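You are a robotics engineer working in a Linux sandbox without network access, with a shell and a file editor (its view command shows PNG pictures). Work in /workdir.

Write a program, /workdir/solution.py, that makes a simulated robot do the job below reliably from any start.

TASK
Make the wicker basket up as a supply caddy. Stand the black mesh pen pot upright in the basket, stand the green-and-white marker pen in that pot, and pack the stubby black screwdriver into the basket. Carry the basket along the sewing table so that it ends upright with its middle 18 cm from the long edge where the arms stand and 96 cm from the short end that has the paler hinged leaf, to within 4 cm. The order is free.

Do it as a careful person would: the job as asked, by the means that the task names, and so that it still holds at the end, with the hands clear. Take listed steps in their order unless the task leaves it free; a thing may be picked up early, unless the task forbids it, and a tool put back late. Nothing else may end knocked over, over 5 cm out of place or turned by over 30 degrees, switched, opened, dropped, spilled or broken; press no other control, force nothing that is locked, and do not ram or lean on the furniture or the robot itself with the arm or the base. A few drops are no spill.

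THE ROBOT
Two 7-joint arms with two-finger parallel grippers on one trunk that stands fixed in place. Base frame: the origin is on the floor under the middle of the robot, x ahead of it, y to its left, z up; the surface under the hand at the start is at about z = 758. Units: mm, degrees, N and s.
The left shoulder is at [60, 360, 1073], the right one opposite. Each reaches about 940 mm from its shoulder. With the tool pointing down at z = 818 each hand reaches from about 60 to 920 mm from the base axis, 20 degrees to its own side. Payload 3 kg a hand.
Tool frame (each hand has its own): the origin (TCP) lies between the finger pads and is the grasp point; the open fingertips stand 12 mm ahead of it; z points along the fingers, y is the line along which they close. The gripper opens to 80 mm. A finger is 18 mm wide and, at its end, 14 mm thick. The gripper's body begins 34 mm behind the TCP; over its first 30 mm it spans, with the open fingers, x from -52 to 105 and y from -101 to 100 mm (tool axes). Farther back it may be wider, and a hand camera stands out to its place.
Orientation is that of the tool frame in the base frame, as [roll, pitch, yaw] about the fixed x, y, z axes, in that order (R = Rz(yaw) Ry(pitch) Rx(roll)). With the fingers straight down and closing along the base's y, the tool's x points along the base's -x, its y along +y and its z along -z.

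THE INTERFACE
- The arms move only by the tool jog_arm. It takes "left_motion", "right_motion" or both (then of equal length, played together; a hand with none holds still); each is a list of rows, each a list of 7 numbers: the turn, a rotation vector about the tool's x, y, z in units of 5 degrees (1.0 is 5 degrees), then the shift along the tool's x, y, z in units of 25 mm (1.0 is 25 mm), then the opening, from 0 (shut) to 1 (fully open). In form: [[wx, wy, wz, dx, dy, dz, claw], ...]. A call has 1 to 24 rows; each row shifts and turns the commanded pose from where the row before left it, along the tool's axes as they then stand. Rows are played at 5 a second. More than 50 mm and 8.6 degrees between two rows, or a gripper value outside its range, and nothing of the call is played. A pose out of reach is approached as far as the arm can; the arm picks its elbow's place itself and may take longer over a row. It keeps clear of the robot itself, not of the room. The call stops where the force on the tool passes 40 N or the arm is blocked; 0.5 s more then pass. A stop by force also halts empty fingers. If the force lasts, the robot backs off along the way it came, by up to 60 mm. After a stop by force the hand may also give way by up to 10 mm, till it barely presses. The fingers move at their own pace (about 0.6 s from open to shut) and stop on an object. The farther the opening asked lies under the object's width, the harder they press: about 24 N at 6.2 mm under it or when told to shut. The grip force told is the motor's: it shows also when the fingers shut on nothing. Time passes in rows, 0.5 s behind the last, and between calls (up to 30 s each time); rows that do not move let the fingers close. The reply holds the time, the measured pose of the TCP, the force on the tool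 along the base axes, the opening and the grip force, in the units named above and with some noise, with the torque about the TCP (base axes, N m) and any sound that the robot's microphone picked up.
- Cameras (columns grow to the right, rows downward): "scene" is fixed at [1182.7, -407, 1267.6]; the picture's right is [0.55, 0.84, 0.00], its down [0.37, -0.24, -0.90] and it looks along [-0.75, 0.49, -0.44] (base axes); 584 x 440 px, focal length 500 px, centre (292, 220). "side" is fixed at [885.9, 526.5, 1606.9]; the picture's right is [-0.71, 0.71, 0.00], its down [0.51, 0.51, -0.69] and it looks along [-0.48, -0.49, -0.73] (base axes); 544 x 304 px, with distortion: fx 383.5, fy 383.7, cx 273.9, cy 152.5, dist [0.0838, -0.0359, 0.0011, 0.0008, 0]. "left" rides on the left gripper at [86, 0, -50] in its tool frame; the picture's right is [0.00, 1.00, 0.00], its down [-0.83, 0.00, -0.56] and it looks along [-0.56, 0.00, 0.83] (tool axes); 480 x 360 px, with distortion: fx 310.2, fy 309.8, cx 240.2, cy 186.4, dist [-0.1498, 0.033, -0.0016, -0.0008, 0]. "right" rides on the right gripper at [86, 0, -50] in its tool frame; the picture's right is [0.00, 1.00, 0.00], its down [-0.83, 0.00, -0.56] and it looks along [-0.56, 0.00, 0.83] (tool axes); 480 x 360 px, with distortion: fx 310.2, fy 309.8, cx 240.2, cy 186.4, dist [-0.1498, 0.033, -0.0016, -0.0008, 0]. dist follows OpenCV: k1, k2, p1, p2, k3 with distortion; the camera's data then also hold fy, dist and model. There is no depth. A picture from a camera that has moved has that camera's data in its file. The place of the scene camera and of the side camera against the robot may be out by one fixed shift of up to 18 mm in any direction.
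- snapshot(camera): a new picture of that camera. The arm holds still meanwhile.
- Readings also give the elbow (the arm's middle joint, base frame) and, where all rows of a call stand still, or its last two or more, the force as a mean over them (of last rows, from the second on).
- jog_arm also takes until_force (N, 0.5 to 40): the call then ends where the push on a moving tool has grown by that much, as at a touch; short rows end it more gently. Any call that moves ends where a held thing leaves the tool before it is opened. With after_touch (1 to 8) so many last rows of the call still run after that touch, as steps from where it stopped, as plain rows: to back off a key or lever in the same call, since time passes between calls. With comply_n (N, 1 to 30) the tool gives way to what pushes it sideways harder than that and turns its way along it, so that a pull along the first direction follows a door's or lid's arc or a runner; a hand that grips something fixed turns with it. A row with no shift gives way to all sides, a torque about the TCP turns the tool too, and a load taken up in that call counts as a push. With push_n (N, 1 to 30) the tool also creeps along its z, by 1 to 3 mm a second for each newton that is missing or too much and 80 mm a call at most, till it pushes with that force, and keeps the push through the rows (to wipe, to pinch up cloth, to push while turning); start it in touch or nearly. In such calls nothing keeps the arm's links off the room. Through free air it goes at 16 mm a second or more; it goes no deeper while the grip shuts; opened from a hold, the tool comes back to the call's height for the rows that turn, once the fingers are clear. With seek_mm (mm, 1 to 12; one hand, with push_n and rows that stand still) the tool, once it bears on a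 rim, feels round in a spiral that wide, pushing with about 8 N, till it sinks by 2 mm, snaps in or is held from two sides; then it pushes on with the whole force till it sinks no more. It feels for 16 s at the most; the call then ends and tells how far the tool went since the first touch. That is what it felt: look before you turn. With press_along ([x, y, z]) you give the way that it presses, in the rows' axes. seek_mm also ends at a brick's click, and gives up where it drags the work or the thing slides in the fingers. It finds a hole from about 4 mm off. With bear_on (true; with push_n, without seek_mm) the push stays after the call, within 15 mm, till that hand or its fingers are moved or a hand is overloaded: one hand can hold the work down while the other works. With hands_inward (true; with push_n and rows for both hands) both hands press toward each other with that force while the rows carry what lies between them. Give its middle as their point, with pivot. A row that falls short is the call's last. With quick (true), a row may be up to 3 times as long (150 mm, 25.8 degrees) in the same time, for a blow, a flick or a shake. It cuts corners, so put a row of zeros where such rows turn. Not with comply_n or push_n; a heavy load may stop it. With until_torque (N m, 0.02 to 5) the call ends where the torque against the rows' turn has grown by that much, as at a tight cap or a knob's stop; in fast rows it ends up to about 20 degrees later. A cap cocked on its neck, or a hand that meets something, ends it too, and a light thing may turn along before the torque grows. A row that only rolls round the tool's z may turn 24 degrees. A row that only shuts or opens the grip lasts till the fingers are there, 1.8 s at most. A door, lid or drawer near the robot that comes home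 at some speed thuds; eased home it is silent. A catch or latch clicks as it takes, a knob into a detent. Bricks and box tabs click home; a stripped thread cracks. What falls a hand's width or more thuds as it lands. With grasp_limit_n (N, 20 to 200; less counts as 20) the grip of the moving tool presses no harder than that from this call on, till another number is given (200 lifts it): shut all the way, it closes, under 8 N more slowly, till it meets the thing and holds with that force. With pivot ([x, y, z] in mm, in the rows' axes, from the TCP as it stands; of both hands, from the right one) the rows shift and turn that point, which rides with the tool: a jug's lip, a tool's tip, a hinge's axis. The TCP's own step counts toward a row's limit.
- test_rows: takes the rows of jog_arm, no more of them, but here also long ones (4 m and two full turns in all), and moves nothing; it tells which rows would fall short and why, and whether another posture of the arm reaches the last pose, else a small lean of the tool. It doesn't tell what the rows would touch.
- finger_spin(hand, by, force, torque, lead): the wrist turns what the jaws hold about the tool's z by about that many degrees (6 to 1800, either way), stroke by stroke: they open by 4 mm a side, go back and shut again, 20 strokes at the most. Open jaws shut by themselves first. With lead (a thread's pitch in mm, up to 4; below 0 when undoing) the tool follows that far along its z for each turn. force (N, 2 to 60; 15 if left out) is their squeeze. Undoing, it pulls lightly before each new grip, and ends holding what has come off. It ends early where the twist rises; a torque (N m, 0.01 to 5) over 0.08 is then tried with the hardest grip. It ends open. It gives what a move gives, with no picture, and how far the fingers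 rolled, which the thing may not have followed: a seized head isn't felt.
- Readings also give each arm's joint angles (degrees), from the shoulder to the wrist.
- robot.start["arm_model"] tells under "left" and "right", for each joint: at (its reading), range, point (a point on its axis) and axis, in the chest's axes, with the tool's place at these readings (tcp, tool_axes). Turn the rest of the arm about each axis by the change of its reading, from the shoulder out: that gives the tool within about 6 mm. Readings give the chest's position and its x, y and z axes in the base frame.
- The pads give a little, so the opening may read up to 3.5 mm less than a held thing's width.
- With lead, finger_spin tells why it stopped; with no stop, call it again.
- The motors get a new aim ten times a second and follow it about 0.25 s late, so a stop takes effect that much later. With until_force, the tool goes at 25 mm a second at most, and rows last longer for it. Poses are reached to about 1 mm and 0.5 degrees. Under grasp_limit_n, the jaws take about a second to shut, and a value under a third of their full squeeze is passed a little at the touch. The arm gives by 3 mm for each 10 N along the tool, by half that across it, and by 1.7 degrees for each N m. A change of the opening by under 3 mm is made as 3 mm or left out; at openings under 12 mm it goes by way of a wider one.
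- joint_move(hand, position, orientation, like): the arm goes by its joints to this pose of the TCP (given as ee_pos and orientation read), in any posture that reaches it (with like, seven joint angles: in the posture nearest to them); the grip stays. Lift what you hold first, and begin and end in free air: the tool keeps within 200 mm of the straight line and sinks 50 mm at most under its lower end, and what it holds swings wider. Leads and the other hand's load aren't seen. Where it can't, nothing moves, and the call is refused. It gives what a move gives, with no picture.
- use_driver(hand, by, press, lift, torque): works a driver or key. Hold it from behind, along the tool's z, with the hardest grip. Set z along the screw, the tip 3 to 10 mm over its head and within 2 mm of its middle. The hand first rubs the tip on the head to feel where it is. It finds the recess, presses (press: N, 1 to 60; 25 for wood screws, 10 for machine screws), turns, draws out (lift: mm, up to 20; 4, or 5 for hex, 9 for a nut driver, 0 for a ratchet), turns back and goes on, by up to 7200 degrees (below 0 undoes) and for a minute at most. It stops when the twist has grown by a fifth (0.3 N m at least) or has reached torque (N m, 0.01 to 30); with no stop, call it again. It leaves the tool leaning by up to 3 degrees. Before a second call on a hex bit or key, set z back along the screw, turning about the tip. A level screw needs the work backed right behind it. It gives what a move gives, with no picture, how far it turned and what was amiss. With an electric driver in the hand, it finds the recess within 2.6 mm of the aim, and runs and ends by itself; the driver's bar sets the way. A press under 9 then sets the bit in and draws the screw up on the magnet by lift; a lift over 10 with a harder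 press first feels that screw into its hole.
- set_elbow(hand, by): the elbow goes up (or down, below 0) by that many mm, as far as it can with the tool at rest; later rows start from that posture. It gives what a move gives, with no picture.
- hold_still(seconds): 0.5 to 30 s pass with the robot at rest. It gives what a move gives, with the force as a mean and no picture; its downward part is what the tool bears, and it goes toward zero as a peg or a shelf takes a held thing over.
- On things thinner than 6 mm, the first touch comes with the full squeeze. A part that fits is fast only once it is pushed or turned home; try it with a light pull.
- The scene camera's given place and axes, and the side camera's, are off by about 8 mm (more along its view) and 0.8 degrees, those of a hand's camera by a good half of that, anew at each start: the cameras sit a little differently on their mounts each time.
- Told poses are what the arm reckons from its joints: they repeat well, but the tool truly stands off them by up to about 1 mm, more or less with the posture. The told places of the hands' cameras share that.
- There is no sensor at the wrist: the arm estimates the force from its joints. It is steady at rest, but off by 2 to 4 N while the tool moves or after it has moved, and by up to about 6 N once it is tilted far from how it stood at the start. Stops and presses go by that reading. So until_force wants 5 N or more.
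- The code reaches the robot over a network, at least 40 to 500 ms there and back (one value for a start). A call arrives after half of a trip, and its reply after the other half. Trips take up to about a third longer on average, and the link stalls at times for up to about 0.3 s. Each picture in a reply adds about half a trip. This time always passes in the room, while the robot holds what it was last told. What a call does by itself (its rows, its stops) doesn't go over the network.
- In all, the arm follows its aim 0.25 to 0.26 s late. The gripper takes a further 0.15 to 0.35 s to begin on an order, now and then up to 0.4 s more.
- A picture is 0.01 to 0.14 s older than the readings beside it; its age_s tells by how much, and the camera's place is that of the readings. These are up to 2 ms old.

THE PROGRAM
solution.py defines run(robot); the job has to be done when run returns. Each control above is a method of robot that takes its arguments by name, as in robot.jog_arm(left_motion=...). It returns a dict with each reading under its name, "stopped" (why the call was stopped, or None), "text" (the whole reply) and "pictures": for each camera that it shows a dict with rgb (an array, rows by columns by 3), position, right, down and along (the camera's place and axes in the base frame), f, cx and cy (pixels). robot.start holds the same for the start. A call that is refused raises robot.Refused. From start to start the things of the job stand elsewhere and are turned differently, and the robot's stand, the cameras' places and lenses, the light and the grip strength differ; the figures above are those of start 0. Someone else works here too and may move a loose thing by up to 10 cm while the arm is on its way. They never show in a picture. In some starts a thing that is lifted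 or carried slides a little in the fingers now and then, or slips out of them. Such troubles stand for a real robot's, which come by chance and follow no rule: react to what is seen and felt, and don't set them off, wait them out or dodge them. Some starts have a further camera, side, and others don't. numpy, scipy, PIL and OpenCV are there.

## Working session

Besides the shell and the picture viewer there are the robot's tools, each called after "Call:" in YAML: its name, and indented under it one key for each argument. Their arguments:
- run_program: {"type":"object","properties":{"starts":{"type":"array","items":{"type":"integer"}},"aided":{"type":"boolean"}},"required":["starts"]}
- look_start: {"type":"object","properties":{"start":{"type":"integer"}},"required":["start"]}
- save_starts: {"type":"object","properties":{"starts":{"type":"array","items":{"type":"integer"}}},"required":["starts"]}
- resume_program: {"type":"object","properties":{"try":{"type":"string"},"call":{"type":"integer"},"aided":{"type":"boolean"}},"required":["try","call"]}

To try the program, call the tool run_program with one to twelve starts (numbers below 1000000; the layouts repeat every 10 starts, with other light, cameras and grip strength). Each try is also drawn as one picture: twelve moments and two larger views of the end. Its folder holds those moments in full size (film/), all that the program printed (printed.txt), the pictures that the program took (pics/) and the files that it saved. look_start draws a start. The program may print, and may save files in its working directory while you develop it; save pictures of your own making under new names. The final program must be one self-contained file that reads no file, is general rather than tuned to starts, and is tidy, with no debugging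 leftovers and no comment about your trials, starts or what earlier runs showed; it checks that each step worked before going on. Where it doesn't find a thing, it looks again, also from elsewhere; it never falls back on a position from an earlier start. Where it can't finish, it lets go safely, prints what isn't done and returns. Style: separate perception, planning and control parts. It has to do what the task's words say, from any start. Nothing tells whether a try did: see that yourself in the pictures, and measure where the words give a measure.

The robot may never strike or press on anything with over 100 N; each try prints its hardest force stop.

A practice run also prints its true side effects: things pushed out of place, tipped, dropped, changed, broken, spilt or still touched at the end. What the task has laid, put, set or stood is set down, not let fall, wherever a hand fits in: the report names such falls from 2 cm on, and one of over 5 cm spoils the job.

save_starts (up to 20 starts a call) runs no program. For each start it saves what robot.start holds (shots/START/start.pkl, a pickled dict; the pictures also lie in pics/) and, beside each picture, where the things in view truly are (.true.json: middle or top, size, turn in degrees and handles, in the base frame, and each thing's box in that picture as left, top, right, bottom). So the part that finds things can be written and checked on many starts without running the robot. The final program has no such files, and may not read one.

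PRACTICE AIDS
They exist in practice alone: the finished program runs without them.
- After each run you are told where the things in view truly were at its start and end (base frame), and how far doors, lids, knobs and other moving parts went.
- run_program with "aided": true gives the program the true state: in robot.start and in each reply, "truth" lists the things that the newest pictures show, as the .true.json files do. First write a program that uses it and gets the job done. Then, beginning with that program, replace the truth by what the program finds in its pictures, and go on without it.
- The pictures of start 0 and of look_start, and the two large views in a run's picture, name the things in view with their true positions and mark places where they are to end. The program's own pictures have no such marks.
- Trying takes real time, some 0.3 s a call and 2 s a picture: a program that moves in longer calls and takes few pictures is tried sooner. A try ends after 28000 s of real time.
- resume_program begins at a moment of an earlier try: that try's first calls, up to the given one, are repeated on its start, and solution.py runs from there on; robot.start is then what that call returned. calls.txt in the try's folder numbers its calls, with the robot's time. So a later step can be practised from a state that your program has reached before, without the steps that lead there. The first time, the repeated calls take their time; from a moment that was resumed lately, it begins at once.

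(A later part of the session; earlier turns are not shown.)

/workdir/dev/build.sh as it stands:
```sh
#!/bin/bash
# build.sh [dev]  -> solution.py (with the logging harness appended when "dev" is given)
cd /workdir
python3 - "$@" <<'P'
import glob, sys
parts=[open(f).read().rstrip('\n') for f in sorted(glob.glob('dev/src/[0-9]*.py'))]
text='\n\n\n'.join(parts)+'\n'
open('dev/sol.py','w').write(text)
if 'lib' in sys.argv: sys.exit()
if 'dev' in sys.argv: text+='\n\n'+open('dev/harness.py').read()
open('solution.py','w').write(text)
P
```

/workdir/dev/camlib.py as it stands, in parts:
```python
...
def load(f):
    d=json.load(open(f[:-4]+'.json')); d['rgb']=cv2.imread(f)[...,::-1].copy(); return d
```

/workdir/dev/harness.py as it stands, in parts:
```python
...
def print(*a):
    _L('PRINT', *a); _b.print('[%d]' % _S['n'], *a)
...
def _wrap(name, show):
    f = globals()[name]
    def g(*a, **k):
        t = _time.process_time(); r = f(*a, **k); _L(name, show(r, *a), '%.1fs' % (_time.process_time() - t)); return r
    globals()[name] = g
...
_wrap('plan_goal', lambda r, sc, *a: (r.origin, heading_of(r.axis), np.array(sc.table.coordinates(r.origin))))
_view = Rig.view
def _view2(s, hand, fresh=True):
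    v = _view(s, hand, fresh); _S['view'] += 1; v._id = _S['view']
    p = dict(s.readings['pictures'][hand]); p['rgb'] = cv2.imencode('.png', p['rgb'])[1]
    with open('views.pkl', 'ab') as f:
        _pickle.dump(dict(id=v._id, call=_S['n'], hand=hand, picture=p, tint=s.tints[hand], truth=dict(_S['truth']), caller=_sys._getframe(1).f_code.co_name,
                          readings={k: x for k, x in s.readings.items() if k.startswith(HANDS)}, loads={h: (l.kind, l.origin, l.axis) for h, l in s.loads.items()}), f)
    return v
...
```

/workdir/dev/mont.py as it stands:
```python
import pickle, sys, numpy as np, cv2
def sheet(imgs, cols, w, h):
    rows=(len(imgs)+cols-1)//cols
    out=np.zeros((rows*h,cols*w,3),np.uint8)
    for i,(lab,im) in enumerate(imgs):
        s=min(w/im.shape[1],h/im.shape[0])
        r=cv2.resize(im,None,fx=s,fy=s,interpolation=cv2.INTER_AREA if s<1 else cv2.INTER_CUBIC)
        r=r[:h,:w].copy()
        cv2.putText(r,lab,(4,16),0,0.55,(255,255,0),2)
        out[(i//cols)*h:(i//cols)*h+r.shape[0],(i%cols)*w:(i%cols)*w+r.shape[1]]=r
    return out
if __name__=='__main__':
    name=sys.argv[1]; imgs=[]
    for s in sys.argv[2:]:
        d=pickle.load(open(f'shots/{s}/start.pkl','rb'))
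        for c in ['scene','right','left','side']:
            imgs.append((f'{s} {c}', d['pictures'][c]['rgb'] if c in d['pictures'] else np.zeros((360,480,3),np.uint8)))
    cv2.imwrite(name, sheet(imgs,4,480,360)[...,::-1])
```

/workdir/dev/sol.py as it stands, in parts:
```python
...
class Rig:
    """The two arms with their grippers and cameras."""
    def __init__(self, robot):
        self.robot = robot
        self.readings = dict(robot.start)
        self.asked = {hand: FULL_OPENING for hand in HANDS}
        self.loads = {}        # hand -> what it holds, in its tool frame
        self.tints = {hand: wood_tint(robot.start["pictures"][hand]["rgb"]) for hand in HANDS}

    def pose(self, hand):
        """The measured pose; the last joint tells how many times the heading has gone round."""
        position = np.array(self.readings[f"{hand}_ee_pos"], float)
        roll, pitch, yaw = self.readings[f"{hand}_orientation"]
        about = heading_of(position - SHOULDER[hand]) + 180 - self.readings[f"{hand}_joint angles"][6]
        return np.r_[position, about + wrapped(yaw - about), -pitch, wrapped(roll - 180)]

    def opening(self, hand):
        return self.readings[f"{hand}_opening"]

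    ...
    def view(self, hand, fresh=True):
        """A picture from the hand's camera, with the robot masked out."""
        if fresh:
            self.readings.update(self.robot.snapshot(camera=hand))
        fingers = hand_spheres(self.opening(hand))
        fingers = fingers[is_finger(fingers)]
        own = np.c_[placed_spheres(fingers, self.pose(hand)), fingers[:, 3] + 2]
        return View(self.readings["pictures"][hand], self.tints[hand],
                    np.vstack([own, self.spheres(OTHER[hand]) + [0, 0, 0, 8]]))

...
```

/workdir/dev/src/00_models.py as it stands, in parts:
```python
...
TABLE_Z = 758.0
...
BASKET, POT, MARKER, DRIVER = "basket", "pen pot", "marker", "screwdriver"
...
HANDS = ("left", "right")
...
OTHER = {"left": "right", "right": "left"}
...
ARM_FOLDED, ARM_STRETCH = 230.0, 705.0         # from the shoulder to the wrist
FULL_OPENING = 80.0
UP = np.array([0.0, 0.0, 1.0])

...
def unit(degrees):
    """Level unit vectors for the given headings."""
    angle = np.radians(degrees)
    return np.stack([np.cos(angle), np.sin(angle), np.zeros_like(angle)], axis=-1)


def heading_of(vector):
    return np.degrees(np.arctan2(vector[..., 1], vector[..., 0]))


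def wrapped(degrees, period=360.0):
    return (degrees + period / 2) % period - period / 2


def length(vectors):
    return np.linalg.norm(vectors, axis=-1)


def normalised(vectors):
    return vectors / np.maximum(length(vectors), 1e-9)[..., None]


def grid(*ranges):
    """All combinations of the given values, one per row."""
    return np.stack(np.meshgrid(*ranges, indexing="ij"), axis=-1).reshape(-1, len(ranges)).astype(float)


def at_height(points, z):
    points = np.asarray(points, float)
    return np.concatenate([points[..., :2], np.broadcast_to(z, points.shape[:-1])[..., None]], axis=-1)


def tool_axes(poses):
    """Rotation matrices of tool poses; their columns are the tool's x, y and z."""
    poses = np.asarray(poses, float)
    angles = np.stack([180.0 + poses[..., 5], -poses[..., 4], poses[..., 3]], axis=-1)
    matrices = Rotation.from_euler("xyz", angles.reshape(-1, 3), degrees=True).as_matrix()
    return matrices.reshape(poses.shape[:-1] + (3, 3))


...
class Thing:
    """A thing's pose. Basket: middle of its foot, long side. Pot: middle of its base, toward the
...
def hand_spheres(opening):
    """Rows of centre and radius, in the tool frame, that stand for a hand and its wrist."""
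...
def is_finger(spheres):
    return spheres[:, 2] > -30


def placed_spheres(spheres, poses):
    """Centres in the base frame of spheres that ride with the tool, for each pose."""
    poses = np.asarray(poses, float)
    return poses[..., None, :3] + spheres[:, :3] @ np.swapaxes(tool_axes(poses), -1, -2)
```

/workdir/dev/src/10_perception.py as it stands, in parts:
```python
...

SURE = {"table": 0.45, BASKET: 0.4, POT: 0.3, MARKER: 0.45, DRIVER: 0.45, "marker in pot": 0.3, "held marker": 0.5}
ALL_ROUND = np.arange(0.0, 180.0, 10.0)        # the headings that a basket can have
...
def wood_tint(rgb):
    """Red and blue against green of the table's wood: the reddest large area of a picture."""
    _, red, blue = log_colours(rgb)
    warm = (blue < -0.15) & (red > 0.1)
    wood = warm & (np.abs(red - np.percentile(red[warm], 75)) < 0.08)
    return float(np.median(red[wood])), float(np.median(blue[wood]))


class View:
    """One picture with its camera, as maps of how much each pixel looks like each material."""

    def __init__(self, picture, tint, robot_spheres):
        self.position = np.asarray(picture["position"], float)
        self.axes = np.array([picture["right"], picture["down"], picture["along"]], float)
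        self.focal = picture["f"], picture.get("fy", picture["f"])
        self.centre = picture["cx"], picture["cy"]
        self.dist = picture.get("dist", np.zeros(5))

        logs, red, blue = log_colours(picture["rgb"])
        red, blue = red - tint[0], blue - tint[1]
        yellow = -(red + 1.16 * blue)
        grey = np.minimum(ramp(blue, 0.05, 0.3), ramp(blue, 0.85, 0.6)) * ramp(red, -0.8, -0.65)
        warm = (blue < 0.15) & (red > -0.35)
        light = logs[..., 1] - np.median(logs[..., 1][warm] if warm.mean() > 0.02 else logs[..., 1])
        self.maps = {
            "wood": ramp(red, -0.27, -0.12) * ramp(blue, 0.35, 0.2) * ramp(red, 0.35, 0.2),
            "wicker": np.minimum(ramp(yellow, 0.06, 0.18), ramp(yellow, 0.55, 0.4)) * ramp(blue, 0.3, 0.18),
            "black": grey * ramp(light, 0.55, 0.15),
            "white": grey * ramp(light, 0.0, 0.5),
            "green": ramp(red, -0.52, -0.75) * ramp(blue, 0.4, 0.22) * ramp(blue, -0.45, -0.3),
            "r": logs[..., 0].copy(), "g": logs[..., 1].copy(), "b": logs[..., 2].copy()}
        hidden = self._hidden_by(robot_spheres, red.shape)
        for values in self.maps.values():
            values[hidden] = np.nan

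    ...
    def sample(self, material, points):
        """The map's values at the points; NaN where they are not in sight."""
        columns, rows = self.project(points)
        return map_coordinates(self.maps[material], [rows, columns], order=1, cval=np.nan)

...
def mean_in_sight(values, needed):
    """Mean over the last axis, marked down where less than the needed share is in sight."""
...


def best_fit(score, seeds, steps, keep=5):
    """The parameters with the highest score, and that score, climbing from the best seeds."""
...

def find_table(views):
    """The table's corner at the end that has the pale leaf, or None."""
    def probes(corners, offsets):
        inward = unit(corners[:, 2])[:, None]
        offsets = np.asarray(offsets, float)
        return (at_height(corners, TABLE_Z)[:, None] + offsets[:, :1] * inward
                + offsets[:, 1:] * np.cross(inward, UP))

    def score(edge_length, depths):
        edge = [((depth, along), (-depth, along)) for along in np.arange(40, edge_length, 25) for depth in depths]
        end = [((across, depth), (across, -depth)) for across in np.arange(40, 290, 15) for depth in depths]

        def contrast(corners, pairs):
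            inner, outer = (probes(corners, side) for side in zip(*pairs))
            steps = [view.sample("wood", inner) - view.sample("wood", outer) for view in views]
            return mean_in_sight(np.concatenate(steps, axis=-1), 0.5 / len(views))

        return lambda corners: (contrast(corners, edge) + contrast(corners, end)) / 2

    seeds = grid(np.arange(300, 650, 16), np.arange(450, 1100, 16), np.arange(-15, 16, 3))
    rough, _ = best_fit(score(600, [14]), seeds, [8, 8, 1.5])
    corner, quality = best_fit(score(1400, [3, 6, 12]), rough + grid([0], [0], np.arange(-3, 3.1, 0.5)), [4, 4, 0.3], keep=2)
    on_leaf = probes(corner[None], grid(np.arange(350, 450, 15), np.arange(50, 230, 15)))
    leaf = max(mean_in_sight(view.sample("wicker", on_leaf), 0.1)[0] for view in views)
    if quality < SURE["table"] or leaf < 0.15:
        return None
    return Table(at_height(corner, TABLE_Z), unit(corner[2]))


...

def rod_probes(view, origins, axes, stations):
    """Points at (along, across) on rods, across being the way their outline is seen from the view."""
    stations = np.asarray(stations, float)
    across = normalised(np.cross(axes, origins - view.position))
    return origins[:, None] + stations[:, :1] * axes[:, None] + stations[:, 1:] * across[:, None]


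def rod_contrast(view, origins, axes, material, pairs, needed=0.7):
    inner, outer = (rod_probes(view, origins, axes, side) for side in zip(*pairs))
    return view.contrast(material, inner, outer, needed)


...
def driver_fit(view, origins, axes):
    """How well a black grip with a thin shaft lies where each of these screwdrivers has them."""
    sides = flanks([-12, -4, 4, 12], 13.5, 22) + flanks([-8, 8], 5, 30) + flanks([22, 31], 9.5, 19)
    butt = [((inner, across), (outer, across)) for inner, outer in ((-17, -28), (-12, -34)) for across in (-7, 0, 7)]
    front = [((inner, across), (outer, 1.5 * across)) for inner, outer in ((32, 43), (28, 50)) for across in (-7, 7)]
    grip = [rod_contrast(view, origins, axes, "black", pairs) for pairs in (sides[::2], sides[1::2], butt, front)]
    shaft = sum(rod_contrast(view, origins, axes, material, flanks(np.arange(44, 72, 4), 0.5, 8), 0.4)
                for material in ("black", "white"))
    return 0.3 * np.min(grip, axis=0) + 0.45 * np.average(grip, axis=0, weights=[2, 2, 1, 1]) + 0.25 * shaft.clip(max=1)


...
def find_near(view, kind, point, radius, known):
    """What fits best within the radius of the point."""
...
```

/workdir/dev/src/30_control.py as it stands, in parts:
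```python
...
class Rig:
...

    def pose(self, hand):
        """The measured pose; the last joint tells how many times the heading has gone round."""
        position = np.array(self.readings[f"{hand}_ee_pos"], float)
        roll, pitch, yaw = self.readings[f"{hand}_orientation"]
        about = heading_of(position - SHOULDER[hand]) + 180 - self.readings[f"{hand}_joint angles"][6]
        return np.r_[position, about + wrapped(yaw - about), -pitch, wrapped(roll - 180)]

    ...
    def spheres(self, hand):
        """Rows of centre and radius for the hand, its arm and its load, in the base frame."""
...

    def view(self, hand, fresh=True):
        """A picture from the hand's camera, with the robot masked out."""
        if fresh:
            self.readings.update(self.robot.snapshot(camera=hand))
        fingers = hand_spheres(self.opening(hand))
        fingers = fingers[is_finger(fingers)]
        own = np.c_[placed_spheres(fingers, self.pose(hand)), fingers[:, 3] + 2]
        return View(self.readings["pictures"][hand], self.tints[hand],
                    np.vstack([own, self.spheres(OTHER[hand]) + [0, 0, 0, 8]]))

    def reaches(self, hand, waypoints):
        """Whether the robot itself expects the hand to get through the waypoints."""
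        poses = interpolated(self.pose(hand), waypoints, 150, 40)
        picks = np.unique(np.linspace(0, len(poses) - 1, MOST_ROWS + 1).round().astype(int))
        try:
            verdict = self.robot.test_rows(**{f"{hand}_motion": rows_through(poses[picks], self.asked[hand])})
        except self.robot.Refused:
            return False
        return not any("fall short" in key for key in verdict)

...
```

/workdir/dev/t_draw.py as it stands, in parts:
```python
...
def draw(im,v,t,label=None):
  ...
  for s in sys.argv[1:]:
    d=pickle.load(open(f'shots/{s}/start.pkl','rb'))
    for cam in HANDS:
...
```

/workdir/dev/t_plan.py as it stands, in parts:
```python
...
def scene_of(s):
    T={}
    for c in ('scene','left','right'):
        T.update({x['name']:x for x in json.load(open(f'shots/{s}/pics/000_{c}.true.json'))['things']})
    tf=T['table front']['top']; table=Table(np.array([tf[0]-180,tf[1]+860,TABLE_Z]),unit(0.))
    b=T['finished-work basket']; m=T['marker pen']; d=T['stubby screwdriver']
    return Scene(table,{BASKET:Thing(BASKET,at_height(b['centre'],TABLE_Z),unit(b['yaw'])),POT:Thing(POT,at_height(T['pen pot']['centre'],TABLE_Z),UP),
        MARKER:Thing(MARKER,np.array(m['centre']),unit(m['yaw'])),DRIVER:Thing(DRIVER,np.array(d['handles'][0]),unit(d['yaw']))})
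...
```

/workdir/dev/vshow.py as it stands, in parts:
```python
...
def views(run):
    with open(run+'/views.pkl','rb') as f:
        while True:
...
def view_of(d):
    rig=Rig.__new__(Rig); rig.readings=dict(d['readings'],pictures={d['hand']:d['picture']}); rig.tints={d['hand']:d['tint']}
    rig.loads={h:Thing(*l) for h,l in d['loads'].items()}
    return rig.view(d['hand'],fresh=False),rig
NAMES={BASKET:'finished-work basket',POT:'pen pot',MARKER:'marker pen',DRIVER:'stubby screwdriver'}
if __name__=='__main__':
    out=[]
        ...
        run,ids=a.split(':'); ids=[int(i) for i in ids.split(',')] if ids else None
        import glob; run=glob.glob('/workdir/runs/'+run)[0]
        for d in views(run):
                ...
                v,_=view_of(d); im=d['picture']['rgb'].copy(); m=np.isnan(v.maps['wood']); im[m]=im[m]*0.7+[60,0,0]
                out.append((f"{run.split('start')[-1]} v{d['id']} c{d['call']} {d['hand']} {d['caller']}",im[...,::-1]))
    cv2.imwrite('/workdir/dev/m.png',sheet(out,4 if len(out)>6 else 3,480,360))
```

View /workdir/dev/m.png

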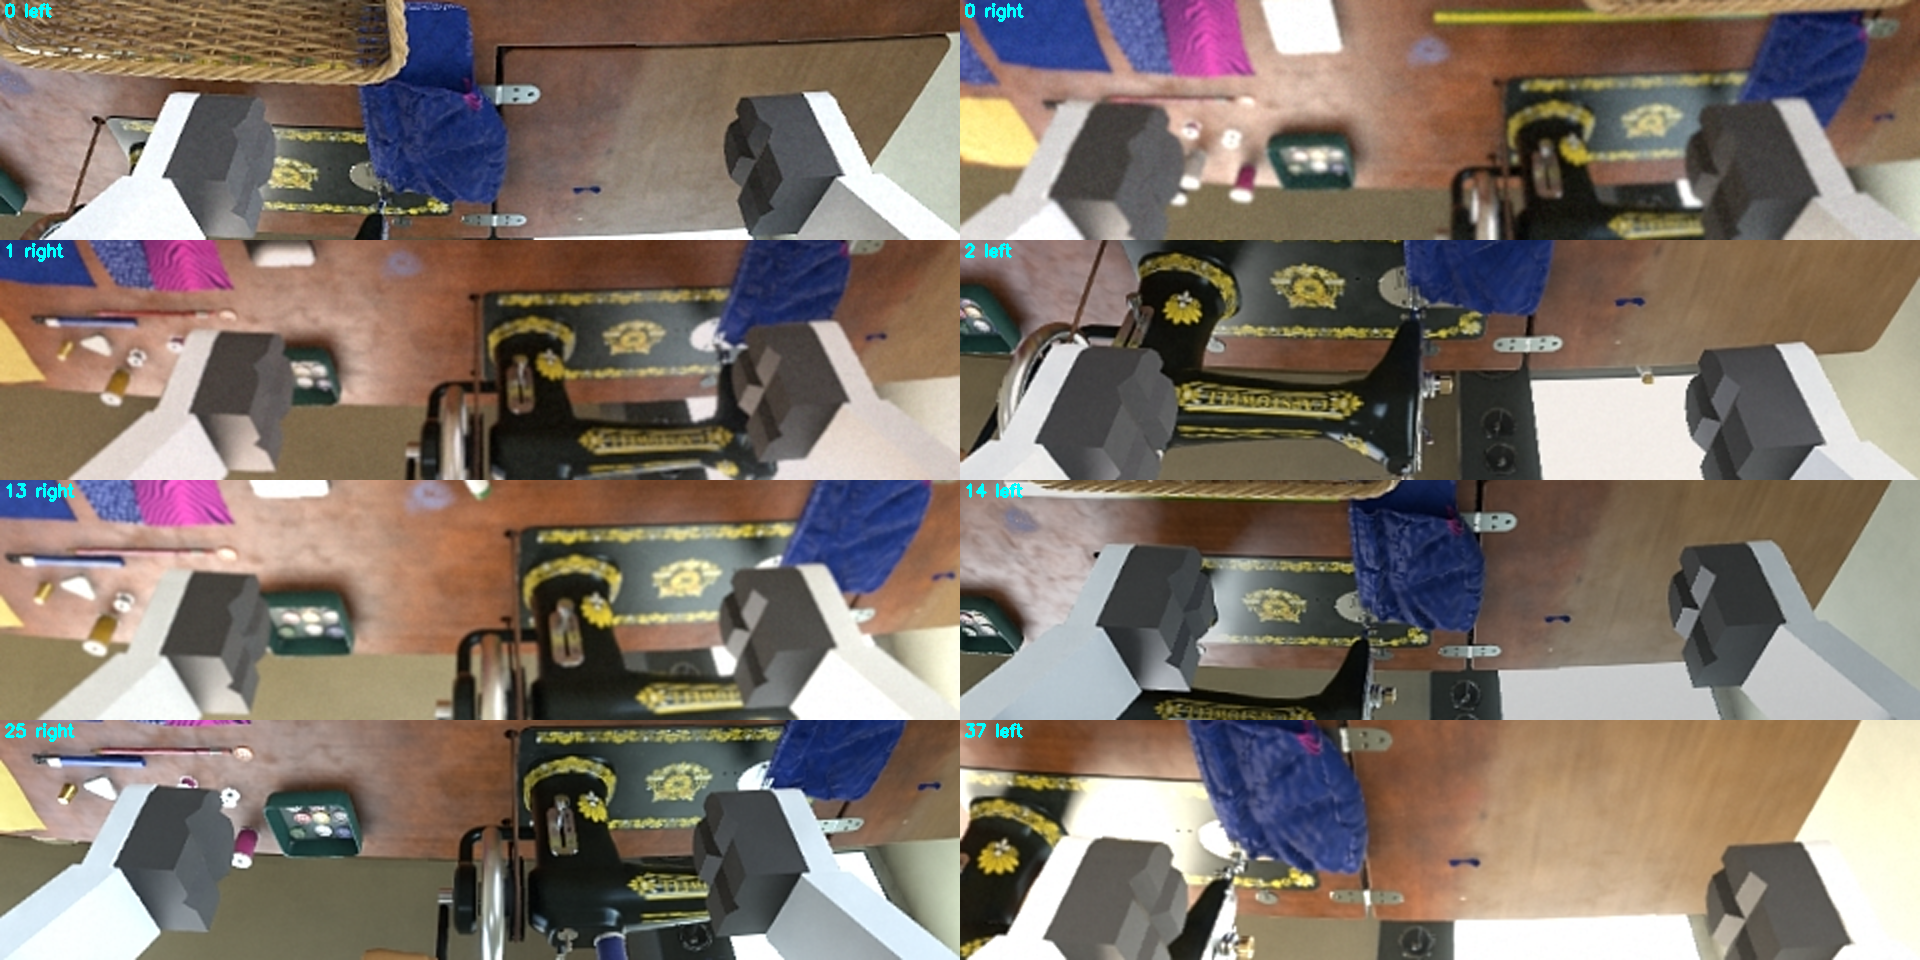

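```bash
cd /workdir; python3 - <<'E'
p='/workdir/dev/src/10_perception.py'; s=open(p).read()
s=s.replace('''    def __init__(self, picture, tint, robot_spheres):
        self.position = np.asarray(picture["position"], float)
''','''    def __init__(self, picture, tint, camera_shift=0.0, robot_spheres=np.empty((0, 4))):
        self.position = np.asarray(picture["position"], float) + camera_shift
''')
s=s.replace('''def find_table(''','''def find_camera_shift(view, pose, opening):
    """How far a hand camera sits from its told place, in the tool frame, going by where the dark
    pads meet the white fingers in its picture."""
    back = opening / 2 + PAD_THICKNESS
    side = grid([9], [back], np.linspace(-5, 10, 8)), [0, 1, 0]
    top = grid(np.linspace(8, -2, 6), [back], [-6]), [0, 0.7, -0.7]
    white, dark = (np.vstack([(edge + way * gap * np.array(across)) * [1, finger, 1] for finger in (-1, 1)
                              for edge, across in (side, top) for gap in (0.5, 1.0, 1.8)]) for way in (1, -1))

    def score(shifts):
        bright, dim = (view.sample("g", pose[:3] + (probes - shifts[:, None]) @ tool_axes(pose).T) for probes in (white, dark))
        return mean_in_sight(np.tanh(bright - dim), 0.7)

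    shift, quality = best_fit(score, grid(*[np.arange(-13, 13.1, 1.3)] * 3), [0.8] * 3)
    return shift if quality > SURE["fingers"] else np.zeros(3)


def find_table(''')
s=s.replace('SURE = {"table": 0.45,','SURE = {"fingers": 0.4, "table": 0.45,')
open(p,'w').write(s)
p='/workdir/dev/src/00_models.py'; s=open(p).read()
s=s.replace("FULL_OPENING = 80.0\n","FULL_OPENING, PAD_THICKNESS = 80.0, 10.5\n")
open(p,'w').write(s)
p='/workdir/dev/src/30_control.py'; s=open(p).read()
s=s.replace('''        self.tints = {hand: wood_tint(robot.start["pictures"][hand]["rgb"]) for hand in HANDS}
''','''        self.tints, self.camera_shifts = {}, {}
        for hand in HANDS:
            picture = robot.start["pictures"][hand]
            self.tints[hand] = wood_tint(picture["rgb"])
            self.camera_shifts[hand] = find_camera_shift(View(picture, self.tints[hand]), self.pose(hand), self.opening(hand))
''')
s=s.replace('''self.tints[hand],
                    np.vstack([own''','''self.tints[hand], tool_axes(self.pose(hand)) @ self.camera_shifts[hand],
                    np.vstack([own''')
open(p,'w').write(s)
E
dev/build.sh lib
cat > dev/t_cal.py <<'E'
import sys, json, pickle, time
sys.path.insert(0,'/workdir/dev')
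import sol
from sol import *
np.set_printoptions(precision=1,suppress=True,linewidth=160)
bf=sol.best_fit; Q=[]
def b2(*a,**k):
    r=bf(*a,**k); Q.append(r[1]); return r
sol.best_fit=b2
class R: pass
S=[];E=[]
for s in range(40):
    r=R(); r.start=pickle.load(open(f'shots/{s}/start.pkl','rb')); Q.clear(); t=time.time(); rig=Rig(r); q=list(Q); t=time.time()-t
    T={}
    for c in ('scene','left','right'): T.update({x['name']:x for x in json.load(open(f'shots/{s}/pics/000_{c}.true.json'))['things']})
    B=Thing(BASKET,at_height(T['finished-work basket']['centre'],TABLE_Z),unit(T['finished-work basket']['yaw']))
    line=f'{s} '
    for h,kind,name in (('left',POT,'pen pot'),('right',MARKER,'marker pen')):
        sh=rig.camera_shifts[h].copy(); S.append(sh); c=np.array(T[name]['centre']); e=[]
        for x in (sh*0,sh):
            rig.camera_shifts[h]=x; f=find_near(rig.view(h,False),kind,c,30,{BASKET:B}); e.append((f.origin-c)[:2])
        if f.score>0.5: E.append(e)
        line+=f'{h} {sh} q {q[HANDS.index(h)]:.2f} e {e[0]}->{e[1]} ({f.score:.2f}) | '
    if s<14 or min(q)<0.55: print(line,'%.1fs'%t)
S=np.array(S);E=np.array(E); print('shift mean',S.mean(0),'sd',S.std(0)); print(len(E),'err mean',E.mean(0),'sd',E.std(0))
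E
python3 dev/t_cal.py
```

```text
0 left [ 5.9 -4.6 -2.6] q 0.70 e [3. 5.]->[-1.5  1. ] (0.68) | right [-3.6  0.8  5.4] q 0.72 e [7.9 1.7]->[6.9 2.2] (0.83) |  0.5s
1 left [ 2.9 -4.7 -8.9] q 0.73 e [-3.  -7.5]->[-3.5 -6.5] (0.30) | right [ 6.2 -7.3 -5.3] q 0.72 e [1.2 2.3]->[-3.4 -8.5] (1.00) |  0.6s
2 left [-4.   0.9  7.5] q 0.74 e [-6.   4.5]->[-3.  3.] (0.54) | right [ 7.5  4.1 -1.4] q 0.72 e [ 0.2 -7. ]->[-6.2 -3.6] (1.00) |  0.7s
3 left [ 1.5  1.5 -4.5] q 0.65 e [-2.5 -4. ]->[-1. -1.] (0.57) | right [-0.9 -2.7 -0.2] q 0.71 e [2.6 2.3]->[ 3.6 -0.7] (0.87) |  0.6s
4 left [ 0.8  2.3 -2. ] q 0.72 e [ 0.5 -4. ]->[ 1.  -0.5] (0.69) | right [-3.  -4.6  2.1] q 0.67 e [-1.9  0.7]->[ 0.3 -4. ] (0.95) |  0.6s
5 left [ 4.2 -1.2  3.6] q 0.71 e [0.5 1.5]->[-5.  -0.5] (0.65) | right [ 4.3  1.3 -6.1] q 0.74 e [2.5 2.5]->[-0.1 -2.4] (1.00) |  0.6s
6 left [ 12.3   6.  -14.9] q 0.73 e [  7.5 -12.5]->[ 1. -1.] (0.66) | right [-1.6  3.2 -0.6] q 0.71 e [-5.  -2.3]->[-5.  3.] (0.96) |  0.6s
7 left [ 5.6  4.4 -3.1] q 0.66 e [ 4.5 -3. ]->[-0.5  3.5] (0.63) | right [-2.  -3.  -1.1] q 0.70 e [-2.8  3.3]->[-1.2 -0.9] (0.99) |  0.6s
8 left [ 2.6  1.3 -0.9] q 0.68 e [ 2. -2.]->[ 0.  -0.5] (0.31) | right [-4.1  1.5  7. ] q 0.75 e [-5.2 -7.4]->[-3.7 -2.9] (0.99) |  0.6s
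9 left [ 1.3 -0.1 -1.3] q 0.72 e [ 0.5 -4.5]->[-0.5 -3.5] (0.72) | right [-3.5  2.8  2.3] q 0.68 e [-4.2 -3.4]->[-0.9 -1.3] (1.00) |  0.6s
10 left [ 6.  -3.2 -9.3] q 0.72 e [21.5 23. ]->[16.  21.5] (0.16) | right [ 3.3  0.6 -7.2] q 0.70 e [-0.2 -1.9]->[2.8 0.1] (0.69) |  0.6s
11 left [ 6.8 -0.1 -9.8] q 0.70 e [ 1.5 -5. ]->[-0.5  1.5] (0.72) | right [-2.   0.8 -0.8] q 0.72 e [ -7.4 -10.5]->[ -5.  -10.2] (1.00) |  0.5s
12 left [ 2.2  1.9 -6. ] q 0.71 e [-0.5 -6. ]->[-2. -1.] (0.74) | right [ 0.4 -0.8 -8.9] q 0.74 e [-5.8  1. ]->[-3.7 -2.6] (1.00) |  0.6s
13 left [-1.6  3.   5.1] q 0.71 e [ 3. -1.]->[ 0.5 -0.5] (0.68) | right [ 5.6 -2.1 -4.1] q 0.69 e [-2.1 -1.3]->[-4.1 -3.8] (0.91) |  0.6s
16 left [ 7.  -0.3 -1.6] q 0.55 e [4.  2.5]->[-2.  3.] (0.68) | right [ 4.1 -2.4 -7.6] q 0.68 e [1.6 6.7]->[-1.1  3.8] (0.90) |  0.6s
23 left [-15.5 -13.9  -2. ] q 0.48 e [-9. -2.]->[  8.5 -15. ] (0.40) | right [  4.    0.  -13.3] q 0.70 e [-3.6  1.2]->[ 7.4 -1.3] (0.71) |  0.7s
shift mean [ 1.9 -0.2 -2.2] sd [4.7 3.5 5.5]
71 err mean [[ 0.3 -0.8]
 [-0.7 -0.5]] sd [[4.1 4.6]
 [2.9 3. ]]
```

```bash
cd /workdir; sed -i 's/FULL_OPENING, PAD_THICKNESS = 80.0, 10.5/FULL_OPENING, PAD_THICKNESS = 80.0, 9.2/' dev/src/00_models.py; sed -i 's/np.tanh(bright - dim), 0.7)/np.tanh((bright - dim) \/ 0.5), 0.7)/' dev/src/10_perception.py; dev/build.sh lib; sed -i 's/if s<14 or min(q)<0.55/if min(q)<0.85/' dev/t_cal.py; python3 dev/t_cal.py; python3 - <<'E'
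import pickle, cv2, numpy as np, sys
sys.path.insert(0,'dev')
from mont import sheet
out=[]
for s,c in [(23,'left'),(16,'left')]:
    d=pickle.load(open(f'shots/{s}/start.pkl','rb')); p=d['pictures'][c]
    out.append((f'{s} {c}',p['rgb'][240:,:,::-1].copy()))
cv2.imwrite('dev/m.png',sheet(out,1,960,240))
E
```

```text
7 left [ 3.5  4.3 -1.9] q 0.84 e [ 4.5 -3. ]->[1.5 2.5] (0.64) | right [-3.8 -2.8  0.1] q 0.92 e [-2.8  3.3]->[ 0.9 -0.3] (0.99) |  0.5s
16 left [13.4  4.7 -4.9] q 0.81 e [4.  2.5]->[-6.5 10. ] (0.66) | right [ 2.1 -2.3 -6.3] q 0.86 e [1.6 6.7]->[0.9 3.8] (0.90) |  0.6s
27 left [ 1.3 -2.   1.1] q 0.86 e [3.  3.5]->[1.  0.5] (0.71) | right [ 3.9  8.5 -8.1] q 0.85 e [  3.9 -10.3]->[ 1.7 -4.2] (0.93) |  0.6s
36 left [-3.4  1.4  7.8] q 0.92 e [-2.5  2. ]->[-1. -1.] (0.74) | right [-0.7  2.3  2.5] q 0.83 e [ 4.5 -1.9]->[ 5.  -0.4] (0.65) |  0.5s
shift mean [ 0.3  0.  -1.2] sd [4.4 3.1 5.5]
71 err mean [[ 0.3 -0.8]
 [ 0.8 -0.6]] sd [[4.1 4.6]
 [2.9 2.9]]
```

View /workdir/dev/m.png

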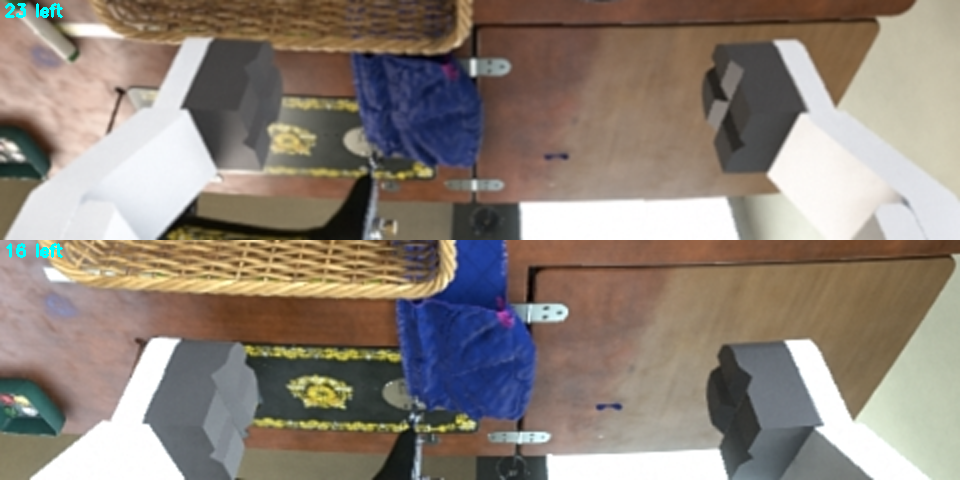

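```bash
cd /workdir; python3 - <<'E'
p='/workdir/dev/src/10_perception.py'; s=open(p).read()
s=s.replace('''    shift, quality = best_fit(score, grid(*[np.arange(-13, 13.1, 1.3)] * 3), [0.8] * 3)
    return shift if quality > SURE["fingers"] else np.zeros(3)
''','''    return best_fit(score, grid(*[np.arange(-15, 15.1, 1.25)] * 3), [0.8] * 3)
''')
s=s.replace('''    pads meet the white fingers in its picture."""''','''    pads meet the white fingers in its picture; and the quality of that fit."""''')
s=s.replace('SURE = {"fingers": 0.4, "table": 0.45,','SURE = {"fingers": 0.9, "table": 0.45,')
a=s.index('def rod_probes'); b=s.index('def rod_contrast')
s=s[:a]+'''def rod_probes(view, origins, axes, stations):
    """Points at (along, across) on rods, across being the way their outline is seen from the view.
    A third number is the radius of an end face, which lengthens the outline in a slanted view."""
    stations = np.array([(*station, 0.0)[:3] for station in stations])
    across = np.cross(axes, normalised(origins - view.position))
    slant = np.sqrt(1 / np.maximum(length(across) ** 2, 0.3) - 1 + 1e-9)
    along = stations[:, 0] + slant[:, None] * stations[:, 2] * np.sign(stations[:, 0])
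    return origins[:, None] + along[..., None] * axes[:, None] + stations[:, 1:2] * normalised(across)[:, None]


'''+s[b:]
s=s.replace('''    butt = [((inner, across), (outer, across)) for inner, outer in ((-17, -28), (-12, -34)) for across in (-7, 0, 7)]
    front = [((inner, across), (outer, 1.5 * across)) for inner, outer in ((32, 43), (28, 50)) for across in (-7, 7)]
''','''    butt = [((-21 + gap, across, 9), (-21 - gap, across, 9)) for gap in (2.5, 5, 10) for across in (-6, 0, 6)]
    front = [((35 - gap, across, 8), (35 + gap, across, 8)) for gap in (2.5, 5, 10) for across in (-7.5, 7.5)]
''')
open(p,'w').write(s)

p='/workdir/dev/src/30_control.py'; s=open(p).read()
a=s.index('        self.tints, self.camera_shifts'); b=s.index('    def pose(')
s=s[:a]+'''        self.tints = {hand: wood_tint(robot.start["pictures"][hand]["rgb"]) for hand in HANDS}
        self.camera_shifts = {hand: (np.zeros(3), 0.6) for hand in HANDS}      # with the quality of each

'''+s[b:]
a=s.index('    def view('); b=s.index('    def reaches(')
s=s[:a]+'''    def view(self, hand, fresh=True):
        """A picture from the hand's camera, with the camera's place corrected and the robot masked out."""
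        if fresh:
            self.readings.update(self.robot.snapshot(camera=hand))
        picture, pose, opening = self.readings["pictures"][hand], self.pose(hand), self.opening(hand)
        if self.camera_shifts[hand][1] < SURE["fingers"] and opening > 40:
            fit = find_camera_shift(View(picture, self.tints[hand]), pose, opening)
            self.camera_shifts[hand] = max(self.camera_shifts[hand], fit, key=lambda entry: entry[1])
        fingers = hand_spheres(opening)
        fingers = fingers[is_finger(fingers)]
        own = np.c_[placed_spheres(fingers, pose), fingers[:, 3] + 1]
        return View(picture, self.tints[hand], tool_axes(pose) @ self.camera_shifts[hand][0],
                    np.vstack([own, self.spheres(OTHER[hand]) + [0, 0, 0, 8]]))

'''+s[b:]
open(p,'w').write(s)

p='/workdir/dev/harness.py'; s=open(p).read()
s=s.replace("tint=s.tints[hand],","tint=s.tints[hand], shift=s.camera_shifts[hand],")
s=s.replace("_view = Rig.view","_wrap('find_camera_shift', lambda r, *a: r)\n_view = Rig.view")
open(p,'w').write(s)
p='/workdir/dev/vshow.py'; s=open(p).read()
s=s.replace("rig.loads={","rig.camera_shifts={d['hand']:d.get('shift',(np.zeros(3),0.6))}\n    rig.loads={")
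open(p,'w').write(s)
E
dev/build.sh lib; cat > dev/t_views.py <<'E'
import sys, glob
sys.path.insert(0,'/workdir/dev')
from vshow import *
from t_draw import draw
np.set_printoptions(precision=1,suppress=True,linewidth=160)
def true_things(T):
    k={}
    b=T['finished-work basket']; k[BASKET]=Thing(BASKET,at_height(b['centre'],TABLE_Z),unit(b['yaw']))
    if 'pen pot' in T: k[POT]=Thing(POT,np.array(T['pen pot']['centre'])-UP*49,UP)
    if 'marker pen' in T: k[MARKER]=Thing(MARKER,np.array(T['marker pen']['centre']),unit(T['marker pen']['yaw']))
    if 'stubby screwdriver' in T: k[DRIVER]=Thing(DRIVER,np.array(T['stubby screwdriver']['handles'][0]),unit(T['stubby screwdriver']['yaw']))
    return k
if __name__=='__main__':
    kind={'b':BASKET,'p':POT,'m':MARKER,'d':DRIVER}[sys.argv[1]]; maps=sys.argv[2].split(',') if sys.argv[2]!='-' else []; out=[]
    for a in sys.argv[3:]:
        run,ids=a.split(':'); ids=[int(i) for i in ids.split(',')] if ids else None; run=glob.glob('/workdir/runs/'+run)[0]
        for d in views(run):
            if ids and d['id'] not in ids: continue
            v,rig=view_of(d); k=true_things(d['truth']); f=find_near(v,kind,k[kind].origin,130,k); e=f.origin-k[kind].origin
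            print(run[-8:],d['id'],d['caller'],'%.2f'%f.score,e,'along %.1f'%(e@k[kind].axis),'hd %.0f'%wrapped(heading_of(f.axis)-heading_of(k[kind].axis)),rig.camera_shifts[d['hand']])
            im=d['picture']['rgb'].copy(); draw(im,v,f); out.append((f"{run.split('start')[-1]} v{d['id']}",im[...,::-1]))
            for m in maps: out.append((m,np.repeat((np.nan_to_num(v.maps[m],nan=0.3)*255).astype(np.uint8)[...,None],3,2)))
    cv2.imwrite('/workdir/dev/m.png',sheet(out,4,480,360))
E
python3 dev/t_views.py d - 007_start1:4,6,7,12,13,15,17,18,19,20;  python3 dev/t_views.py b wicker 007_start1:5,8,9,18,21,17; grep find_thing runs/007_start1/log.txt | tail -9 | cut -c1-150
```

```text
7_start1 4 surveys 0.88 [-2.5  2.5  0. ] along -3.3 hd -6 (array([ 4. , -7. , -4.2]), 0.8411245800199962)
7_start1 6 pick_up 0.87 [0.5 4.5 0. ] along -3.9 hd 0 (array([ 5.5, -6.5, -4.3]), 0.8556927272251674)
7_start1 7 pick_up 0.90 [-1.  6.  0.] along -5.9 hd 2 (array([ 5.7, -6.2, -3.9]), 0.8602459317161923)
7_start1 12 surveys 0.87 [-1.5  0.   0. ] along 1.5 hd 4 (array([ 4.2, -7.6, -4.1]), 0.836458024524507)
7_start1 13 look_at 0.91 [1.5 5.5 0. ] along -1.4 hd -3 (array([12.3, -1.6, -9.2]), 0.8625596364339193)
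7_start1 15 carry 0.83 [ 4.5 -3.   0. ] along -4.6 hd -1 (array([ 4.6, -7.5, -4.7]), 0.9085322788783482)
7_start1 17 carry 0.69 [7.5 0.5 0. ] along -7.5 hd 2 (array([ 4.2, -7. , -4.9]), 0.8734951927548363)
7_start1 18 look_at 0.78 [ 3.  -4.5  0. ] along -3.1 hd -4 (array([ 0.6, -4.1, -7.3]), 0.9036658150809151)
7_start1 19 pick_up 0.84 [3.  2.5 0. ] along -3.0 hd 2 (array([ 4.7, -7. , -4.1]), 0.8842332022530692)
7_start1 20 pick_up 0.70 [ 7. -1.  0.] along -7.0 hd -3 (array([ 4.3, -7. , -4.2]), 0.8825590042840867)
7_start1 5 look_at 0.62 [-3.   2.2  0. ] along -2.7 hd -0 (array([12.3, -2. , -9.2]), 0.9030780792236328)
7_start1 8 undisturbed 0.68 [-4.  0.  0.] along -0.6 hd -1 (array([-0.4, -5. , -7.4]), 0.9247987838018508)
7_start1 9 look_at 0.59 [ 8.8 -0.8  0. ] along 2.1 hd -1 (array([ 13.6, -11.2,  -8.7]), 0.830371584211077)
7_start1 17 carry 0.43 [6.  1.2 0. ] along -0.3 hd 6 (array([ 4.2, -7. , -4.9]), 0.8734951927548363)
7_start1 18 look_at 0.80 [-1.2 -2.8  0. ] along 2.5 hd -0 (array([ 0.6, -4.1, -7.3]), 0.9036658150809151)
7_start1 21 undisturbed 0.66 [-4.2 -0.8  0. ] along 0.0 hd -0 (array([-0.4, -5. , -7.3]), 0.9303522564115978)
 62 104.1 find_thing v18 basket score 0.68 at [604.1 125.2 758. ] hd 100 el 0 ERR [-6.9 -0.8] -0 (tilt 0) 0.1s
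 66 110.2 find_thing v19 screwdriver score 0.93 at [ 727.3 -151.1  774. ] hd 177 el 0 ERR [4.3 4.9 0. ] -2 (tilt 154) 0.2s
 68 114.7 find_thing v20 screwdriver score 0.74 at [ 731.8 -151.1  774. ] hd 175 el 0 ERR [8.8 4.9 0. ] -4 (tilt 154) 0.3s
 76 128.7 find_thing v21 basket score 0.46 at [611.9 134.7 758. ] hd 101 el 0 ERR [0.9 8.7] 1 (tilt 0) 0.1s
112 141.4 find_thing v22 basket score 0.73 at [607.6 123.4 758. ] hd 101 el 0 ERR [-3.4 -2.6] 1 (tilt 0) 0.1s
115 142.9 find_thing v23 screwdriver score 0.34 at [462.6  47.9 774. ] hd 84 el 0 ERR [595.6 673.9 756. ] -43 (tilt 135) 0.1s
118 148.4 find_thing v24 screwdriver score 0.43 at [741. 161. 774.] hd 61 el 0 ERR [874. 787. 756.] -66 (tilt 135) 0.4s
118 148.4 find_thing v25 screwdriver score 0.59 at [ 894.  -278.1  774. ] hd -53 el 0 ERR [1027.   347.9  756. ] 0 (tilt 135) 0.4s
121 154.5 find_thing v26 screwdriver score 0.55 at [ 974.  -185.1  774. ] hd -12 el 0 ERR [1107.   440.9  756. ] 41 (tilt 135) 0.3s
```

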